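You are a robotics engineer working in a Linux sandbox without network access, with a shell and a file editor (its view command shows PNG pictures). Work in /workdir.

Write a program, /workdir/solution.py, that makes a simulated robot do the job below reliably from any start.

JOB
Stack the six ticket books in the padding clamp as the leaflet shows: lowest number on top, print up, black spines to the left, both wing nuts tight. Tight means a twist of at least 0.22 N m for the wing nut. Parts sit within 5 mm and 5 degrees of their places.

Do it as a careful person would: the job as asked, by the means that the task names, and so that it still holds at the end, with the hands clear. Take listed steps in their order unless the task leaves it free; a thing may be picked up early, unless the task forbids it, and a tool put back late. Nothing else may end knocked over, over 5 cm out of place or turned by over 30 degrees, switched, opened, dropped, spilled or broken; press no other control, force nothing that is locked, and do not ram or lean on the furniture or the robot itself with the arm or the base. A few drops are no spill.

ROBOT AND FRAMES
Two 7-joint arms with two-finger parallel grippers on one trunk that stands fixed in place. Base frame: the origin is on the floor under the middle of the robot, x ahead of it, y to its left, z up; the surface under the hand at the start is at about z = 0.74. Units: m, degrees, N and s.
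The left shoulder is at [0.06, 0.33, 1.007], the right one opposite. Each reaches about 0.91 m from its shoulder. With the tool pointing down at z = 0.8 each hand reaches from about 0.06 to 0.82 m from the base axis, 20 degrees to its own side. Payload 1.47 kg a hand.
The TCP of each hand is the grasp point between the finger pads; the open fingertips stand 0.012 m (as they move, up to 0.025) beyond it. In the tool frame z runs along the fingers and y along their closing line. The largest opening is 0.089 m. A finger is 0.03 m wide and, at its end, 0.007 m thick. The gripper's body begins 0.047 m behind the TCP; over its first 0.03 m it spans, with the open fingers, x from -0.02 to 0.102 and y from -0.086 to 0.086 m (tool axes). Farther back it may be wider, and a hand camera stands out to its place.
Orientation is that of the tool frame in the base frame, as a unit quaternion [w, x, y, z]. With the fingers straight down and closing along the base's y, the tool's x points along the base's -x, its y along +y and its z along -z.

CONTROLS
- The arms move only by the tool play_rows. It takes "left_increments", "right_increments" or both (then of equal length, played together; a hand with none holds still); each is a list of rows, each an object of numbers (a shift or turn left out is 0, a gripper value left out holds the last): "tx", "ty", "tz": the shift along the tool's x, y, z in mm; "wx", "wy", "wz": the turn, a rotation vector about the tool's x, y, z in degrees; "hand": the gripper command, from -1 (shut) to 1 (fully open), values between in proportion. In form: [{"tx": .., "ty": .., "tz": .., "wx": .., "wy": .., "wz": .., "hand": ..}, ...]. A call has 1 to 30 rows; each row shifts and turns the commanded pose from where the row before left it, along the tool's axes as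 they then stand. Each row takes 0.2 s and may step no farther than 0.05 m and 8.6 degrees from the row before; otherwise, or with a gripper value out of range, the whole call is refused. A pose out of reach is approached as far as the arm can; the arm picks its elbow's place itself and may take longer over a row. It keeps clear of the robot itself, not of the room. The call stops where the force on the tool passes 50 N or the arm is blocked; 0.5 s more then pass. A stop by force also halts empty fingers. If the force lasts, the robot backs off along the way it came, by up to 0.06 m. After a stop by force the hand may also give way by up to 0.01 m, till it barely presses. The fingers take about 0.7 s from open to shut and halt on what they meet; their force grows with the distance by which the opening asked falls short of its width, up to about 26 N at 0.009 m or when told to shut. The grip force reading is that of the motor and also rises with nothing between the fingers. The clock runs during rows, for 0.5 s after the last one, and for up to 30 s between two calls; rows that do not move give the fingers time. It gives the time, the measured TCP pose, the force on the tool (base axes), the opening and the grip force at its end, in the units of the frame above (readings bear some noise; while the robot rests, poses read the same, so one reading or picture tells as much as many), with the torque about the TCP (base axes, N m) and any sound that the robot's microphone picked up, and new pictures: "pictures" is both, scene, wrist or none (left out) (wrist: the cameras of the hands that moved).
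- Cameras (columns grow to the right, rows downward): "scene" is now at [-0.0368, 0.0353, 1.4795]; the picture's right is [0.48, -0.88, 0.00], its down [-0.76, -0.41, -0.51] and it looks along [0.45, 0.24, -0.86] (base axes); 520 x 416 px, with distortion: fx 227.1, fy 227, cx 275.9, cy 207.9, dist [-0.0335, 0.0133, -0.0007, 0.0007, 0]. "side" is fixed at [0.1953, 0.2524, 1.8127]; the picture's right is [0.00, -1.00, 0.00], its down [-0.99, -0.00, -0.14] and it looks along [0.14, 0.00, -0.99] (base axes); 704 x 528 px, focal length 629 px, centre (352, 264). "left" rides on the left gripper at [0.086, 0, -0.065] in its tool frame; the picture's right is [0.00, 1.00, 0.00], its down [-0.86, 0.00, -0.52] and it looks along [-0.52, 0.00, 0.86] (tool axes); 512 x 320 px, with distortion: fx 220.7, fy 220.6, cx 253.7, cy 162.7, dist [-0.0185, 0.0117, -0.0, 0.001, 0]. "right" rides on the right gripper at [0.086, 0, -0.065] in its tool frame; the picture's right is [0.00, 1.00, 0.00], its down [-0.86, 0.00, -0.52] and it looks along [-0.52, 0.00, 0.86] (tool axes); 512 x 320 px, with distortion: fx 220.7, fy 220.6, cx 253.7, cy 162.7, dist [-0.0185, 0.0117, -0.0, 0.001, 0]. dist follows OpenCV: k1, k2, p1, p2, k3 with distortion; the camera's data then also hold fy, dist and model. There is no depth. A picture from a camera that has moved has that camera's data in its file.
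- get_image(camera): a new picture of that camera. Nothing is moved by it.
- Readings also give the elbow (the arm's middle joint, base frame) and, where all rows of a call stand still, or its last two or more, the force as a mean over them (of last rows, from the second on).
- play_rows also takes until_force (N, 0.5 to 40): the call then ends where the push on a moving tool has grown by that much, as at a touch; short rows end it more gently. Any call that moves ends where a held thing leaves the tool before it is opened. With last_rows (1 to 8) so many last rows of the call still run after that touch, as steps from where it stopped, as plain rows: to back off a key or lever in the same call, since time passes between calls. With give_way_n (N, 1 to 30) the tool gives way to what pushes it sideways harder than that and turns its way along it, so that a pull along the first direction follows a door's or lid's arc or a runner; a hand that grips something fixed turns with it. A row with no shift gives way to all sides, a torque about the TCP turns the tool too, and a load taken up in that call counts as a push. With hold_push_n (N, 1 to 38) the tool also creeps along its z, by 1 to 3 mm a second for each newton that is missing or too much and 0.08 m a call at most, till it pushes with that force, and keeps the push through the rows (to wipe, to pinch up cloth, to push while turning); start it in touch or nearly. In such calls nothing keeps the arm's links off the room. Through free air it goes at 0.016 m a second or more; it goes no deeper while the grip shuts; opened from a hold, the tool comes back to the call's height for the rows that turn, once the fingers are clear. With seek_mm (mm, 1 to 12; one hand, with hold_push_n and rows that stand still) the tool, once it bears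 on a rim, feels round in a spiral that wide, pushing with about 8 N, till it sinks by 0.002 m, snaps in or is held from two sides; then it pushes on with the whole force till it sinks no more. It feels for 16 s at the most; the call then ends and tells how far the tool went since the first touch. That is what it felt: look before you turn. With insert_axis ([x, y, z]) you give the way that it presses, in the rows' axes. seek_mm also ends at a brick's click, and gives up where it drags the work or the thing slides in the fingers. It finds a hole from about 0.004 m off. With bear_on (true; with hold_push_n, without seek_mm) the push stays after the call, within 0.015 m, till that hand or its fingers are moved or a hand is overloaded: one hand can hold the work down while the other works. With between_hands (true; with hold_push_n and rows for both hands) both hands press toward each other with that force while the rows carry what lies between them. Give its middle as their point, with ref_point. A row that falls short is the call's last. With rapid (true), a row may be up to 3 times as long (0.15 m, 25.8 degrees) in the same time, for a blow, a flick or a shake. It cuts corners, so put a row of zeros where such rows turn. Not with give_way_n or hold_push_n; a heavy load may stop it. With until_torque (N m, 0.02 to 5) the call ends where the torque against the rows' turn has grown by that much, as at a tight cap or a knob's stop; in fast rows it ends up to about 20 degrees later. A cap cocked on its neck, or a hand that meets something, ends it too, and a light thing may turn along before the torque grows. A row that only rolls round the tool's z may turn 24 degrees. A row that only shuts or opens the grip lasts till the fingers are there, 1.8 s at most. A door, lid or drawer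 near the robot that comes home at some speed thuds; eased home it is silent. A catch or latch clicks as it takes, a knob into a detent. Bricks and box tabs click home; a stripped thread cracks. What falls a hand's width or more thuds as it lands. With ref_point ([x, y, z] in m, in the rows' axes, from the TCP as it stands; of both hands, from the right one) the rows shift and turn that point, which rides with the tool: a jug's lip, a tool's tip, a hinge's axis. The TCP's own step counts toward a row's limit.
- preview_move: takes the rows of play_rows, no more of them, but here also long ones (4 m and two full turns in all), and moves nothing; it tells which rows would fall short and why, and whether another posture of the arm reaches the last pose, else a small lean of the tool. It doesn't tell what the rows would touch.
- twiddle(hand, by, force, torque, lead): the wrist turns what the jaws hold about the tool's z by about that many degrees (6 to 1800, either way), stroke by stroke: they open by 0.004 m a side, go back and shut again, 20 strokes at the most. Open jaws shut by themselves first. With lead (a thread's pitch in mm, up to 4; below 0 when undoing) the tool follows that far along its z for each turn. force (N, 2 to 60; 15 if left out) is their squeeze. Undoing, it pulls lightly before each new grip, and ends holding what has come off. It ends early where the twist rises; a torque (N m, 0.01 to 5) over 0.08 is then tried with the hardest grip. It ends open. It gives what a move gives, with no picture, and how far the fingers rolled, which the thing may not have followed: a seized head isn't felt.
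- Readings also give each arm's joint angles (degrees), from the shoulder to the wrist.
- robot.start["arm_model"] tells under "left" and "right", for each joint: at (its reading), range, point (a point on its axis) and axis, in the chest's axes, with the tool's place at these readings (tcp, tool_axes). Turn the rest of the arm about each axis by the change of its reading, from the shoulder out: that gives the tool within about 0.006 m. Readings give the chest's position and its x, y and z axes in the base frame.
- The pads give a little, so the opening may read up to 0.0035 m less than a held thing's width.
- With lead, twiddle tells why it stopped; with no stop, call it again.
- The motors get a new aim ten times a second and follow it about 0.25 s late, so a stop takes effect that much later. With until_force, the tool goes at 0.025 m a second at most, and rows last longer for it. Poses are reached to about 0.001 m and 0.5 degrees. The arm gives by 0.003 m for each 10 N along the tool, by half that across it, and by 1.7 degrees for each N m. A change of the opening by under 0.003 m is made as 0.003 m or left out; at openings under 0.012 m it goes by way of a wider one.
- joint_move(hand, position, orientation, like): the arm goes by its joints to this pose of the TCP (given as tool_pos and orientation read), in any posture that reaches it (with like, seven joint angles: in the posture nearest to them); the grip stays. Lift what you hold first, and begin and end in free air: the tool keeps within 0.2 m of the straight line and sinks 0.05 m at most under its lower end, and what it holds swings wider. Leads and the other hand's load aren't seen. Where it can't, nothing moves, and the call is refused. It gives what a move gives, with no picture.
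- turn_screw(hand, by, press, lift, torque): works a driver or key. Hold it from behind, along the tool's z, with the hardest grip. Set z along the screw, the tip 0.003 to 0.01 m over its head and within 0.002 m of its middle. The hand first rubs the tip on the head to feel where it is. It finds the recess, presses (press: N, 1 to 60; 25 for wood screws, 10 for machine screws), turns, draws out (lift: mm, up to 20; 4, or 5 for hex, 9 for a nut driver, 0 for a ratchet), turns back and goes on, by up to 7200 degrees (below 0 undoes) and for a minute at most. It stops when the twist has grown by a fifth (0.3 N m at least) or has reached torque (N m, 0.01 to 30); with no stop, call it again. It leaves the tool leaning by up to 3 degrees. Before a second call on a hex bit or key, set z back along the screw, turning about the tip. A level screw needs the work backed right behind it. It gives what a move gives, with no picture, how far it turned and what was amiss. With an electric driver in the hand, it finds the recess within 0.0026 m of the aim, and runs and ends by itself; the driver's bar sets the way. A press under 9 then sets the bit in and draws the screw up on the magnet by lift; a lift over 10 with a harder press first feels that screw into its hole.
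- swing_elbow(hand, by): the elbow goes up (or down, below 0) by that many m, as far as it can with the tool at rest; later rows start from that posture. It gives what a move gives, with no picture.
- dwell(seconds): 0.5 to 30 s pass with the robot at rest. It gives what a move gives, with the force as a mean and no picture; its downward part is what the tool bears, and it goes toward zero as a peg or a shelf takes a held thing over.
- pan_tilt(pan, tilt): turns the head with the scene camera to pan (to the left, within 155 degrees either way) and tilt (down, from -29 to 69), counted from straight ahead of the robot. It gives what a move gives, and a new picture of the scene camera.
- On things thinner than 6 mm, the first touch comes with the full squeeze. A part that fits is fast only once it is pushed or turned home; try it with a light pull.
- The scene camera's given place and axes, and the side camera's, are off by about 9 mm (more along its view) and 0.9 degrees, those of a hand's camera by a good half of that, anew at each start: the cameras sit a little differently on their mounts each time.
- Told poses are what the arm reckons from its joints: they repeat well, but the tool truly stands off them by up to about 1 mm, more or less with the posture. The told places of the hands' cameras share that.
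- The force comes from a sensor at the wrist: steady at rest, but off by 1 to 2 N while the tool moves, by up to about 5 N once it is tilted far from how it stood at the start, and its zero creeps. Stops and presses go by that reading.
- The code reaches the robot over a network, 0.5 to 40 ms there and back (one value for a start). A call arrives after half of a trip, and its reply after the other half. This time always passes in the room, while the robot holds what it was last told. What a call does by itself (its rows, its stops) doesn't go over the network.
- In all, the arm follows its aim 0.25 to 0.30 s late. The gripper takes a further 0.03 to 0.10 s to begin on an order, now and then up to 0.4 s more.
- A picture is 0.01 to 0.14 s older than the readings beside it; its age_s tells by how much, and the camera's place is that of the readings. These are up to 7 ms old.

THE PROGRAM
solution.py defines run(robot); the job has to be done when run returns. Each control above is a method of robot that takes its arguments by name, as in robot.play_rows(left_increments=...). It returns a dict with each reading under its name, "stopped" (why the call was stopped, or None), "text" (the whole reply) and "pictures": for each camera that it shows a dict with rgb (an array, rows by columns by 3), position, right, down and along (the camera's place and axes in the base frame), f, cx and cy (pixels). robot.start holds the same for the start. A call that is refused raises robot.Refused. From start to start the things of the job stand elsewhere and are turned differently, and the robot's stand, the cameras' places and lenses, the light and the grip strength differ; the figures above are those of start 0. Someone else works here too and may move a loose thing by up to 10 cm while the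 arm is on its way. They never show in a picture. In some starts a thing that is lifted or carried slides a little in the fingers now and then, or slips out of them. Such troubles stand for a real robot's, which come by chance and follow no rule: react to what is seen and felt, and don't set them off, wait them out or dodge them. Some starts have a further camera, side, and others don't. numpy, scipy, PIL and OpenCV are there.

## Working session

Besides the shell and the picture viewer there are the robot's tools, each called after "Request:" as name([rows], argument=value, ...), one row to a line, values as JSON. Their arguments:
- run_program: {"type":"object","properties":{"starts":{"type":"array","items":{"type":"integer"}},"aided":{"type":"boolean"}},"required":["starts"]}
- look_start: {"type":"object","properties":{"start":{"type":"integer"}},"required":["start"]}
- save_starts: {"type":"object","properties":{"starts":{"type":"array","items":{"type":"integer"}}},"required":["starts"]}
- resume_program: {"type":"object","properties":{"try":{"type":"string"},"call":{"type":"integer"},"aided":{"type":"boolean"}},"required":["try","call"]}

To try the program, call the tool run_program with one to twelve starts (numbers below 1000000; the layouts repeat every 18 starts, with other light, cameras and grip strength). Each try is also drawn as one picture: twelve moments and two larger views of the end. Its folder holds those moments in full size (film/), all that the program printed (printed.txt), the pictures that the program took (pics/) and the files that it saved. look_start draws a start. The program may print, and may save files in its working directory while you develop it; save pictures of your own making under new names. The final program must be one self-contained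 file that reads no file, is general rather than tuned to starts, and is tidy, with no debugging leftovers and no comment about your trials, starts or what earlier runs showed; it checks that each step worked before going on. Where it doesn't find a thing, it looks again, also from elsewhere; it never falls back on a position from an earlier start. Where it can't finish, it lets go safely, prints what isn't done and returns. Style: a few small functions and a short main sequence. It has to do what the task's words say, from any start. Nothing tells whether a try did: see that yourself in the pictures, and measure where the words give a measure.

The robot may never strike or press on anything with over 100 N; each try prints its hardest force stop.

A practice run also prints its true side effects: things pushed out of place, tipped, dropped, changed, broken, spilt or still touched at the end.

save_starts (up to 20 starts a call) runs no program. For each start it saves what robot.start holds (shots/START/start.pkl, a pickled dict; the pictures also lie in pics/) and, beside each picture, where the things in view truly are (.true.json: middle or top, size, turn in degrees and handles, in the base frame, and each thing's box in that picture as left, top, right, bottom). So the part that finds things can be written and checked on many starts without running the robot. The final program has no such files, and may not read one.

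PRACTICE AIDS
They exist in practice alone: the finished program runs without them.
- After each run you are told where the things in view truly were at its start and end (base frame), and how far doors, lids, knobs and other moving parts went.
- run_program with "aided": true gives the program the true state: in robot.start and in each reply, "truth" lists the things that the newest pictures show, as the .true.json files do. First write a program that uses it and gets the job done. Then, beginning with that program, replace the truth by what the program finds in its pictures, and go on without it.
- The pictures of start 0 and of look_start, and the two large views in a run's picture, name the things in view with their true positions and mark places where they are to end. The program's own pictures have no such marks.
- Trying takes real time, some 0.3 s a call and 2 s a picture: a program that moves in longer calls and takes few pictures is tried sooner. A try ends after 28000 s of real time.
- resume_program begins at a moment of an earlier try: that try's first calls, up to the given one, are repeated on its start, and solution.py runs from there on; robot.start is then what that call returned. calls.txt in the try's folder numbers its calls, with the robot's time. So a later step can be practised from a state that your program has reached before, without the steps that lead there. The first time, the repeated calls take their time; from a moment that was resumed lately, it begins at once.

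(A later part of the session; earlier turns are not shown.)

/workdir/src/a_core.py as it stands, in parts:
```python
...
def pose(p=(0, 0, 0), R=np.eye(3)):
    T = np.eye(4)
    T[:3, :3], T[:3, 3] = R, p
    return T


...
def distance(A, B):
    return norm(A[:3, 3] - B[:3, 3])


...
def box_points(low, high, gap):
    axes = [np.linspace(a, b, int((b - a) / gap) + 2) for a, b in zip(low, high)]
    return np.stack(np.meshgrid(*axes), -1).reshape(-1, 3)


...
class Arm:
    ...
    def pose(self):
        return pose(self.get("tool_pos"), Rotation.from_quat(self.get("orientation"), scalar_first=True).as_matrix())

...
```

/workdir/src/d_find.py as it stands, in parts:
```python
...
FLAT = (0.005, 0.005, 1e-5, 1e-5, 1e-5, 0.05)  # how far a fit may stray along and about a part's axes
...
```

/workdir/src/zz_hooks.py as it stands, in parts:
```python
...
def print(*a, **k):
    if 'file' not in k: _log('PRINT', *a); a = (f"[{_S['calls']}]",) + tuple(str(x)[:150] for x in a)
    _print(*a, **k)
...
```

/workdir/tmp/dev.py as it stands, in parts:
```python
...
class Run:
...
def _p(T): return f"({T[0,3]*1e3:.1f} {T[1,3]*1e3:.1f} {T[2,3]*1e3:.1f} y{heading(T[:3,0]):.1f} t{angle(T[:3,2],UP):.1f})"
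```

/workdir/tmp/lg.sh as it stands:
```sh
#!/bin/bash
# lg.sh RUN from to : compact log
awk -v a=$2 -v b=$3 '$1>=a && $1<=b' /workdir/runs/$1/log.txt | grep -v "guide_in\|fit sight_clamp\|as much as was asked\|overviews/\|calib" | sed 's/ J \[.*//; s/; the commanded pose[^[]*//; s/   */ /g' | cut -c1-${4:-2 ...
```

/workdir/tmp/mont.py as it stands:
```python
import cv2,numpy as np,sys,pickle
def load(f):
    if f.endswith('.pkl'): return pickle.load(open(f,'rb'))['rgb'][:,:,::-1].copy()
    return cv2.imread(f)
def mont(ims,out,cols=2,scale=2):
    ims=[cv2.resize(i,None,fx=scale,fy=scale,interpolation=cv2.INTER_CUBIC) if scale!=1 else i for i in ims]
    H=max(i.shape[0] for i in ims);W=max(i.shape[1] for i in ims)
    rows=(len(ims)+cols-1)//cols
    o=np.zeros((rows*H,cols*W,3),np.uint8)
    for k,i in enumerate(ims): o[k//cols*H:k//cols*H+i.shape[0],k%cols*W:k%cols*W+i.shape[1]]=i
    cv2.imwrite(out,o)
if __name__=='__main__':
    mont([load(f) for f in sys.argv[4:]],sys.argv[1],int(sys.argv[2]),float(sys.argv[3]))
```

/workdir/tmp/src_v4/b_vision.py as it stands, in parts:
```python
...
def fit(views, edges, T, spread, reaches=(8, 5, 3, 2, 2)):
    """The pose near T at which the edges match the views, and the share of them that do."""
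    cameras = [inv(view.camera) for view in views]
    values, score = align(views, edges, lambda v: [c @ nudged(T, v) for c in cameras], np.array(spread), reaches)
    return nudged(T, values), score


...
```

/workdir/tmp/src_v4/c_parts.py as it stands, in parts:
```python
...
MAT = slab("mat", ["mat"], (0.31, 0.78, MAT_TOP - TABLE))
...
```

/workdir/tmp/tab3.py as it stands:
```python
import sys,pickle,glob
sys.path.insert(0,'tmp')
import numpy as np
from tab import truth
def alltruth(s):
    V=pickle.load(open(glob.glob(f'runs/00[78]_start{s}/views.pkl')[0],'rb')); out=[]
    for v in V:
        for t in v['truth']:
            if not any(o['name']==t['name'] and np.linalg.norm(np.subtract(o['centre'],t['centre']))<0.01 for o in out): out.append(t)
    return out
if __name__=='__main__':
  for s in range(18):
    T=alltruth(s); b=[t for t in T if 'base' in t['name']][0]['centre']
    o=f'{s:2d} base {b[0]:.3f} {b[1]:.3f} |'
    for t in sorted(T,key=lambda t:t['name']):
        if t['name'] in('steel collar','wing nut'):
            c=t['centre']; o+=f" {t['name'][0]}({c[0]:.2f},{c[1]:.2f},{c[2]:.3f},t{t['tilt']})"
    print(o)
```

```bash
cd /workdir && cat > tmp/t74.py <<'EOF'
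from dev import *
from dev import _p
from multiprocessing import Pool
def job(name):
    r=Run(name); c=r.S[0]['bench']['clamp']; out=name+' old '+_p(inv(c)@r.S[0]['bench']['mat'])+' end '+_p(inv(c)@r.S[-1]['bench']['mat'])
    n=[n for n,d in r.D.items() if 'overviews/find' in d['tag']][0]; v=r[n]; t=time.time()
    starts=[c@pose(s) for s in box_points([-0.09,-0.12,-0.012],[0.09,0.12,-0.012],0.021)[::2]]
    F=sorted((fit([v],MAT.edges,T,FLAT,(10,6,3,2,2)) for T in starts),key=lambda f:-f[1]); T,s=F[0]
    s2=[f[1] for f in F if distance(f[0],T)>0.006][0]
    return out+f' new {_p(inv(c)@T)} {s:.2f} next {s2:.2f} {time.time()-t:.1f}s'
with Pool(2) as p:
    for o in p.imap(job,[d.split('/')[-1] for d in sorted(glob.glob('runs/037_*')+glob.glob('runs/035_start[56][2567]')+glob.glob('runs/035_start7[012]')+glob.glob('runs/033_start5[6-9]')+glob.glob('runs/033_start6[0134]'))]): print(o)
EOF
OMP_NUM_THREADS=1 python tmp/t74.py
```

```text
033_start56 old (45.1 -0.8 -12.0 y0.3 t0.0) end (44.8 -0.6 -12.0 y0.4 t0.0) new (44.8 -0.4 -12.0 y0.4 t0.0) 0.78 next 0.70 1.7s
033_start57 old (45.2 -0.2 -12.0 y-0.2 t0.0) end (45.1 -0.3 -12.0 y-0.2 t0.0) new (44.9 -0.4 -12.0 y-0.2 t0.0) 0.84 next 0.70 1.7s
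033_start58 old (43.1 -0.6 -12.0 y-0.1 t0.0) end (42.7 -0.5 -12.0 y0.0 t0.0) new (42.8 -0.7 -12.0 y-0.0 t0.0) 0.87 next 0.72 1.6s
033_start59 old (45.3 -2.9 -12.0 y0.3 t0.0) end (45.1 -2.1 -12.0 y0.2 t0.0) new (45.1 -2.3 -12.0 y0.3 t0.0) 0.79 next 0.64 1.7s
033_start60 old (44.6 -0.4 -12.0 y0.1 t0.0) end (44.8 0.1 -12.0 y0.1 t0.0) new (44.9 -0.6 -12.0 y0.1 t0.0) 0.77 next 0.65 1.6s
033_start61 old (44.0 -0.5 -12.0 y0.1 t0.0) end (44.0 -0.7 -12.0 y0.1 t0.0) new (44.0 -0.4 -12.0 y0.1 t0.0) 0.74 next 0.62 1.6s
033_start63 old (44.0 -0.9 -12.0 y0.0 t0.0) end (44.2 -0.5 -12.0 y-0.0 t0.0) new (44.1 -0.6 -12.0 y-0.1 t0.0) 0.82 next 0.67 1.6s
033_start64 old (43.9 1.5 -12.0 y0.3 t0.0) end (45.0 0.8 -12.0 y0.3 t0.0) new (43.6 1.6 -12.0 y0.4 t0.0) 0.75 next 0.67 1.6s
035_start55 old (43.9 1.5 -12.0 y0.3 t0.0) end (43.8 1.4 -12.0 y0.3 t0.0) new (43.9 1.6 -12.0 y0.3 t0.0) 0.86 next 0.70 1.6s
035_start62 old (41.6 -0.6 -12.0 y-0.4 t0.0) end (41.6 -0.9 -12.0 y-0.5 t0.0) new (41.7 -0.3 -12.0 y-0.4 t0.0) 0.74 next 0.62 1.7s
035_start65 old (45.0 -1.5 -12.0 y0.4 t0.0) end (42.8 -3.1 -12.0 y0.4 t0.0) new (45.0 -1.8 -12.0 y0.4 t0.0) 0.76 next 0.68 1.6s
035_start66 old (44.9 -0.9 -12.0 y-0.0 t0.0) end (44.8 -0.9 -12.0 y-0.0 t0.0) new (45.0 -0.7 -12.0 y-0.1 t0.0) 0.74 next 0.63 1.7s
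035_start67 old (43.9 -4.1 -12.0 y-0.5 t0.0) end (42.4 -0.7 -12.0 y-0.5 t0.0) new (44.2 -4.1 -12.0 y-0.5 t0.0) 0.74 next 0.63 1.7s
035_start70 old (46.1 1.6 -12.0 y-0.1 t0.0) end (44.7 2.7 -12.0 y-0.1 t0.0) new (46.3 1.8 -12.0 y-0.1 t0.0) 0.85 next 0.73 1.6s
035_start71 old (45.6 -0.2 -12.0 y0.1 t0.0) end (45.9 -0.6 -12.0 y0.1 t0.0) new (45.6 -0.5 -12.0 y0.1 t0.0) 0.78 next 0.63 1.7s
035_start72 old (45.1 -40.4 -12.0 y-0.2 t0.0) end (44.8 -39.0 -12.0 y-0.3 t0.0) new (45.3 -0.7 -12.0 y-0.2 t0.0) 0.78 next 0.67 1.6s
037_start68 old (44.5 1.8 -12.0 y0.0 t0.0) end (46.9 2.4 -12.0 y-0.0 t0.0) new (44.6 2.2 -12.0 y0.0 t0.0) 0.72 next 0.61 1.6s
037_start69 old (43.8 -39.7 -12.0 y-0.4 t0.0) end (43.7 -38.2 -12.0 y-0.4 t0.0) new (43.6 -0.6 -12.0 y-0.5 t0.0) 0.80 next 0.69 1.6s
037_start73 old (41.7 -0.0 -12.0 y0.8 t0.0) end (41.8 0.8 -12.0 y0.7 t0.0) new (41.9 0.2 -12.0 y0.8 t0.0) 0.78 next 0.64 1.6s
037_start74 old (44.1 -3.1 -12.0 y-0.4 t0.0) end (43.7 -2.5 -12.0 y-0.4 t0.0) new (44.0 -2.8 -12.0 y-0.4 t0.0) 0.72 next 0.65 1.6s
037_start75 old (44.7 0.8 -12.0 y0.1 t0.0) end (45.1 0.5 -12.1 y0.1 t0.0) new (45.1 0.7 -12.0 y0.1 t0.0) 0.79 next 0.65 1.7s
037_start76 old (44.5 -0.2 -12.0 y0.1 t0.0) end (44.5 -0.6 -12.1 y0.2 t0.0) new (44.6 -0.1 -12.0 y0.2 t0.0) 0.78 next 0.65 1.6s
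037_start77 old (44.5 0.8 -12.0 y0.4 t0.0) end (44.9 0.6 -12.0 y0.4 t0.0) new (44.8 1.2 -12.0 y0.4 t0.0) 0.72 next 0.60 1.6s
037_start78 old (44.6 -0.2 -12.0 y-0.1 t0.0) end (44.7 0.1 -12.0 y-0.1 t0.0) new (44.4 -0.0 -12.0 y-0.1 t0.0) 0.78 next 0.65 1.8s
037_start79 old (43.3 0.8 -12.0 y0.1 t0.0) end (44.4 -0.2 -12.0 y0.0 t0.0) new (43.5 1.7 -12.0 y0.1 t0.0) 0.58 next 0.53 1.6s
037_start80 old (43.4 -40.3 -12.0 y-0.1 t0.0) end (43.6 -39.6 -12.0 y-0.2 t0.0) new (43.6 -2.0 -12.0 y-0.1 t0.0) 0.75 next 0.66 1.7s
037_start81 old (45.9 0.5 -12.0 y0.1 t0.0) end (45.1 0.8 -12.0 y0.1 t0.0) new (45.3 0.7 -12.0 y0.2 t0.0) 0.76 next 0.63 1.7s
037_start82 old (43.6 0.9 -12.0 y0.6 t0.0) end (45.4 0.5 -12.1 y0.6 t0.0) new (43.7 0.2 -12.0 y0.6 t0.0) 0.80 next 0.68 1.7s
```

```bash
cd /workdir && sh tmp/lg.sh 037_start76 490 620 180 | grep "plan\|PRINT\|attitude\|grip\|STEP\|TRUTH\|feel"; echo; sh tmp/lg.sh 037_start82 40 80 180 | grep -v swing; echo;  sh tmp/lg.sh 037_start82 450 760 180 | grep "plan\|PRINT\|attitude\|grip\|STEP\|TRUTH\|feel"; grep -h -B6 -A3 UNWOUND runs/037*/log.txt | cut -c1-200
```

```text
 491 887.6 feel left 20.5 [460.3 -9.9 949.6] F [0.0, -0.2, -0.3]
 494 894.6 TRUTH steel(467 -17 910 62 0)
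 495 894.6 STEP wing nut 
 510 921.0 attitude wing nut (461.7 488.3 749.2 y159.3 t92.5) 0.63
 511 921.0 plan wing nut left cost 5.81 at (461.7 488.3 749.2 y159.3 t92.5) tool (471.1 513.6 763.4 y69.3 t180.0) w0.04 -> ASIDE
 517 938.5 feel left 0.1 [472. 513.2 764.2] F [0.3, 0.0, -0.3]
 518 940.3 grip 0.0039 F [0.2, -0.3, 0.5]
 518 940.3 PRINT Trouble with the wing nut: the fingers missed it.
 522 947.8 TRUTH wing(449 500 749 -161 90)
 535 968.4 attitude wing nut (453.0 489.9 749.1 y19.5 t91.7) 0.58
 536 968.4 plan wing nut left cost 3.55 at (453.0 489.9 749.1 y19.5 t91.7) tool (443.9 515.3 763.4 y109.5 t180.0) w0.04 -> ASIDE
 541 984.1 feel left -0.7 [444.4 515.1 763.2] F [0.4, -0.2, -0.4]
 542 985.6 grip 0.0387 F [0.5, -0.1, 2.8]
 548 1001.6 feel left 0.7 [607.3 240.9 786.4] F [0.7, 0.6, -0.2]
 554 1012.9 TRUTH wing(607 254 763 91 0)
 569 1038.1 attitude wing nut (452.2 -267.3 751.8 y-179.8 t0.5) 0.78
 571 1038.1 plan wing nut right cost 0.05 at (452.2 -267.4 751.8 y-179.8 t0.0) tool (445.2 -267.4 778.0 y0.2 t180.0) w0.018 -> (0.0 -108.0 168.0 y-120.0 t0.0)
 580 1061.8 feel left -0.3 [ 445.8 -267.6 777.7] F [0.3, 0.0, 0.6]
 581 1063.0 grip 0.0179 F [0.5, -0.7, 1.4]
 583 1067.4 TRUTH wing(466 -17 969 60 0)
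 586 1070.7 feel left 7.0 [463.4 -23.1 950.9] F [-0.2, -0.2, 0.6]
 589 1077.5 TRUTH wing(467 -18 930 60 0)
 607 1108.5 attitude wing nut (606.8 254.0 751.9 y-89.0 t1.5) 0.71
 609 1108.5 plan wing nut left cost 0.05 at (606.9 253.7 751.9 y-89.0 t0.0) tool (606.7 264.7 778.1 y91.0 t180.0) w0.018 -> (0.0 108.0 168.0 y180.0 t0.0)
 617 1129.5 feel left -0.1 [606.8 264.9 778.1] F [0.2, -0.4, 0.1]
 618 1130.5 grip 0.0179 F [0.1, -0.2, 0.2]
 620 1135.2 TRUTH wing(466 199 970 1 0)

 40 73.0 view 9 views_around/measure_mount right yaw 180 lean 0 [ 424. 190.8 1009.7]
 46 83.3 STEP corner guide 
 49 90.2 TRUTH padding(512 190 755 -90 0)
 50 90.2 view 12 views_around/spot_guides left yaw -30 lean 28 [ 580.8 -13.8 1023.8]
 52 94.4 TRUTH padding(828 206 873 -97 0)
 53 94.4 view 13 views_around/spot_guides left yaw -90 lean 28 [ 631.8 15.2 1005.1]
 53 94.4 fit spot_guides (630.1 -43.7 752.0 y0.4 t0.0) 0.79
 53 94.4 standing (629.8 -8.8 756.9 y-89.8 t0.2) 0.70
 53 94.4 standing (630.7 -80.0 756.9 y-88.7 t0.5) 0.75
 53 94.4 items pressing(587.9 -156.4 752.0 y65.8 t0.0) pressing(569.8 191.4 752.0 y0.5 t0.0) pressing(729.1 81.4 752.0 y-6.1 t0.0) ticket(395.8 -50.2 752.0 y0.5 t0.0) ticket(391.9 
 55 94.4 plan corner guide left cost 0.22 at (629.8 -8.8 756.9 y-89.8 t0.2) tool (620.9 0.0 880.2 y0.2 t179.8) w0.0215 -> (28.0 -72.5 9.0 y-90.0 t0.0)
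 58 99.6 view 14 bring/install left yaw 0 lean 0 [ 506.5 191.7 1020. ]
 60 102.6 view 15 take/bring/install left yaw 0 lean 0 [620.3 -0.6 940.7]
 60 102.6 fit take (629.8 -8.8 756.3 y-89.6 t0.2) 0.67
 60 102.6 fit fit_level (630.2 -9.0 818.8 y0.3 t0.0) 0.64
 62 107.3 feel left -0.0 [620.5 0. 879.4] F [0.2, 0.1, 0.3]
 63 108.4 grip 0.0215 F [0.0, 0.0, 0.5]
 64 109.6 STOP left stopped in row 4 (left hand): the held thing left the tool[0.6091, 0.0072, 0.9906] F [-0.1, 0.3, -0.2] w 0.0
 66 113.1 TRUTH corner(627 -7 820 -90 7) steel(674 -69 751 21 41)
 67 113.1 view 16 check/bring left yaw 1 lean 0 [496.8 118.6 984.3]
 67 113.1 fit check (495.5 118.7 761.0 y-89.4 t0.0) 0.13
 69 114.5 view 17 check/bring left yaw 0 lean 0 [496.2 119.5 985.3]
 69 114.5 fit check (495.1 118.8 761.0 y-89.1 t0.0) 0.13
 69 114.5 PRINT Trouble with the corner guide: it doesn't sit in its place.
 75 123.6 view 19 views_around/spot_guides left yaw -30 lean 28 [ 580.9 -13. 1025.5]
 78 127.6 view 20 views_around/spot_guides left yaw -90 lean 28 [ 632. 14.9 1005.4]
 78 127.6 fit spot_guides (630.1 -44.0 752.0 y0.4 t0.0) 0.85
 78 127.6 standing (629.3 -8.9 757.1 y-90.3 t6.9) 0.78
 78 127.6 standing (630.4 -79.7 756.9 y-88.4 t0.4) 0.76
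 78 127.6 items pressing(588.1 -156.2 752.0 y65.8 t0.0) pressing(569.9 191.4 752.0 y0.6 t0.0) ticket(396.3 -50.1 752.0 y0.3 t0.0) ticket(474.1 -49.2 752.0 y0.6 t0.0) ticket(469.8 4

 451 807.4 TRUTH top(467 191 900 90 0)
 452 807.4 STEP collar 
 465 829.5 attitude collar (597.1 586.1 747.4 y121.0 t43.5) 0.73
 466 829.5 plan collar left cost 2.06 at (597.1 586.1 747.4 y121.0 t43.5) tool (597.6 593.9 773.7 y85.1 t165.0) w0.024 -> ASIDE
 472 844.5 feel left 0.2 [597.6 592.4 778.8] F [0.2, 0.4, 0.5]
 473 845.7 grip 0.0232 F [0.2, 0.2, 0.4]
 475 850.8 PRINT Trouble with the collar: the left arm was stopped: stopped in row 4 (left hand): the held thing left the tool
 476 851.5 grip 0.0 F [0.0, 0.5, 0.8]
 481 859.3 TRUTH steel(427 422 756 -93 0)
 494 879.1 attitude collar (427.7 422.4 751.4 y-20.5 t1.6) 0.79
 496 879.1 plan collar left cost 0.14 at (427.6 422.3 751.4 y-20.5 t0.0) tool (431.7 428.0 776.4 y54.5 t180.0) w0.024 -> (0.0 -108.0 154.0 y180.0 t0.0)
 505 900.4 feel left -0.3 [430.8 427.6 776.2] F [0.2, 0.4, 0.7]
 506 901.5 grip 0.024 F [-0.7, 0.8, 3.8]
 509 908.3 TRUTH steel(469 83 962 109 0)
 512 911.5 feel left 20.3 [465.7 74.9 949.2] F [-0.2, 0.3, 0.2]
 515 925.1 TRUTH corner(488 256 824 -1 0) green(466 190 826 -90 0) pressing(467 191 780 -89 0) pressing(466 191 888 -89 0) top(467 191 900 91 0) steel(467 83 909 109 0) steel(675 -
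 533 954.8 attitude collar (672.7 -70.0 745.9 y-7.3 t39.5) 0.81
 534 954.8 plan collar right cost 36.74 at (672.7 -70.0 745.9 y-7.3 t39.5) tool (672.7 -69.8 775.5 y-3.9 t150.0) w0.024 -> ASIDE
 540 971.3 feel left 0.1 [668.7 -69.2 781.3] F [1.4, -0.2, 1.0]
 541 972.4 grip 0.0 F [1.5, -0.3, 1.1]
 541 972.4 PRINT Trouble with the collar: the fingers missed it.
 548 985.3 TRUTH steel(689 -69 744 -20 0)
 562 1009.9 attitude collar (690.2 -70.5 738.3 y-112.4 t0.3) 0.83
 563 1009.9 plan collar right cost 3.19 at (690.2 -70.4 738.3 y-112.4 t0.0) tool (697.2 -71.3 764.4 y-7.4 t180.0) w0.024 -> ASIDE
 568 1026.3 feel left -0.2 [696.8 -71.9 764.6] F [0.1, 0.0, 0.8]
 569 1027.2 grip 0.0232 F [-0.1, 0.1, 0.9]
 572 1036.5 feel left -0.4 [448.6 -35.4 776.5] F [0.2, 0.0, 0.7]
 580 1049.5 TRUTH steel(441 -34 756 -14 0)
 592 1069.2 attitude collar (441.9 -33.3 751.4 y3.5 t1.0) 0.83
 594 1069.2 plan collar left cost 0.13 at (441.9 -33.3 751.4 y3.5 t0.0) tool (452.6 -35.5 776.4 y-11.5 t180.0) w0.024 -> (0.0 108.0 154.0 y0.0 t0.0)
 602 1087.8 feel left -0.1 [452.7 -35.2 776.4] F [0.0, 0.6, 0.4]
 603 1088.7 grip 0.024 F [-0.3, 0.2, 2.7]
 605 1092.8 TRUTH steel(464 299 963 -23 1)
 608 1096.0 feel left 20.6 [476.2 295.6 949.5] F [1.5, 0.2, -0.1]
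 611 1109.4 TRUTH yellow(466 191 858 -90 0) white(466 191 874 -90 0) steel(466 83 909 109 0) steel(467 298 910 -28 0) wing(464 -214 753 121 22)
 612 1109.4 STEP wing nut 
 625 1130.6 attitude wing nut (470.0 586.1 753.2 y-19.5 t105.2) 0.59
 626 1130.6 plan wing nut left cost 3.61 at (470.0 586.1 753.2 y-19.5 t105.2) tool (477.4 611.4 763.4 y70.5 t180.0) w0.04 -> ASIDE
 631 1144.5 feel left -0.1 [477.3 611.4 763.8] F [-0.1, 0.3, 0.7]
 632 1146.1 grip 0.0393 F [0.1, 0.3, 2.0]
 637 1160.7 feel left 2.6 [607.6 338. 787.8] F [-0.6, 0.2, 0.4]
 642 1169.6 TRUTH wing(608 345 763 11 0)
 654 1188.5 attitude wing nut (608.6 345.7 750.9 y-169.7 t0.6) 0.69
 656 1188.5 plan wing nut left cost 0.05 at (608.5 345.7 750.9 y-169.7 t0.0) tool (597.7 343.7 777.1 y10.3 t180.0) w0.018 -> (0.0 -108.0 168.0 y120.0 t0.0)
 664 1207.4 feel left 0.1 [597. 344.1 777.6] F [0.2, 0.4, 0.7]
 665 1208.3 grip 0.018 F [0.1, 0.6, 0.5]
 668 1214.1 TRUTH wing(621 432 761 -60 90)
 671 1215.7 PRINT Trouble with the wing nut: it doesn't sit in its place.
 686 1238.3 attitude wing nut (611.9 427.4 760.9 y121.4 t89.4) 0.65
 687 1238.3 plan wing nut left cost 3.08 at (611.9 427.4 760.9 y121.4 t89.4) tool (635.0 441.4 775.4 y31.4 t180.0) w0.04 -> ASIDE
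 691 1250.7 feel left 0.5 [635.7 441.6 776.2] F [0.3, 0.4, 0.5]
 692 1252.3 grip 0.0385 F [0.3, -0.4, 2.9]
 698 1267.6 feel left 1.3 [605.5 341.2 788.3] F [-0.6, 0.1, -0.2]
 704 1278.3 TRUTH wing(605 355 763 -88 0)
 716 1297.2 attitude wing nut (604.9 355.7 751.8 y92.9 t0.5) 0.69
 718 1297.2 plan wing nut left cost 0.05 at (604.9 355.8 751.8 y92.9 t0.0) tool (604.3 366.8 778.0 y-87.1 t180.0) w0.018 -> (0.0 108.0 168.0 y-120.0 t0.0)
 726 1316.4 feel left 0.4 [604.9 366.7 778.4] F [0.1, 0.4, 0.5]
 727 1317.5 grip 0.018 F [0.3, 0.6, 0.4]
 730 1324.3 TRUTH wing(465 298 969 60 1)
 733 1328.6 feel left 1.3 [460.1 288.3 946. ] F [-0.1, 0.6, 0.8]
 735 1331.0 TRUTH corner(487 256 823 -1 0) top(466 191 900 90 0) steel(467 82 909 110 0) steel(466 298 910 -28 0) wing(466 298 930 60 0)
 750 1355.3 attitude wing nut (465.0 -209.1 742.5 y-58.9 t18.7) 0.75
 754 1367.3 plan wing nut right cost 1.36 at (465.0 -209.1 742.5 y-58.9 t18.7) tool (465.6 -219.3 772.5 y28.7 t161.3) w0.04 -> ASIDE
 759 1376.4 feel left -0.7 [ 465.8 -221.5 772.7] F [-0.6, -0.3, -1.2]
 760 1378.1 grip 0.0395 F [-0.4, -0.2, -1.2]
  25   46.2       calib [-8.5 -0.8  5.7] (416.9 189.9 752.0 y-0.1 t0.0) 0.87
  25   46.2       calib [-8.  -0.4  5.6] (417.0 189.9 752.0 y-0.2 t0.0) 0.87
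  25   46.2       calib [-8.5 -0.9  5.8] (416.9 189.9 752.0 y-0.1 t0.0) 0.87
  25   46.2       calib [-8.5 -0.9  5.8] (416.9 189.9 752.0 y-0.1 t0.0) 0.88
  25   46.2       calib [-8.  -0.6  5.8] (417.0 189.9 752.0 y-0.3 t0.0) 0.87
  30   56.5    view 7 views_around/measure_mount right yaw 90 lean 50 [418.   59.5 967.9] J [126 -35 -83 137  16  16 -70]
  35   68.0   UNWOUND right [ 0.3 -0.5  1.1] [-6.0, -40.1, -22.5, 126.8, -14.3, 91.2, -23.8] [-0.0928, -0.3338, 1.2619] -0.11459152082899848 None
  38   73.1    view 8 views_around/measure_mount right yaw -60 lean 0 [ 436.2  153.1 1008.3] J [ 23  34  44  72 -23  83 125]
  43   82.0    view 9 views_around/measure_mount right yaw 180 lean 0 [ 320.6  189.9 1118.7] J [ 27  45  81  55 -48 108 -95]
  48   90.7    view 10 views_around/measure_mount right yaw 0 lean 50 [286.  189.1 969.1] J [ 37  23  54 108 -72  78 119]
--
  75  129.2    TRUTH corner(387 126 823 -90 0)
  76  129.2    view 17 check/bring left yaw -0 lean 0 [395.1 117.9 984.4] J [ 68 -17 -32 129 -10  66  41]
  76  129.2       fit check (395.2 117.6 761.0 y-89.9 t0.0) 0.82
  78  131.5    view 18 overviews/find left yaw -0 lean 28 [ 284.7  190.8 1136. ] J [ 61 -59  -5 139 -28  84  57]
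  78  131.5       fit sight_clamp (367.6 190.1 752.0 y-0.2 t0.0) 0.84
  81  137.9    view 19 views_around/spot_guides left yaw -60 lean 28 [ 501.2    7.4 1025.5] J [113 -18 -76 121 -10  38 -19]
  86  148.9   UNWOUND left [0.3 0.5 1.1] [-5.9, -40.2, -22.4, 126.9, -14.5, 91.1, -23.9] [-0.0941, 0.3339, 1.262] -0.22918281247557815 None
  89  153.6    view 20 views_around/spot_guides left yaw 60 lean 14 [ 525.4  -53.7 1016.7] J [ 21  34  38  68 -33  90 117]
  89  153.6       fit spot_guides (530.0 -44.8 752.0 y-0.2 t0.0) 0.86
  89  153.6       standing (528.8 -8.6 757.1 y-90.0 t8.5) 0.28
```

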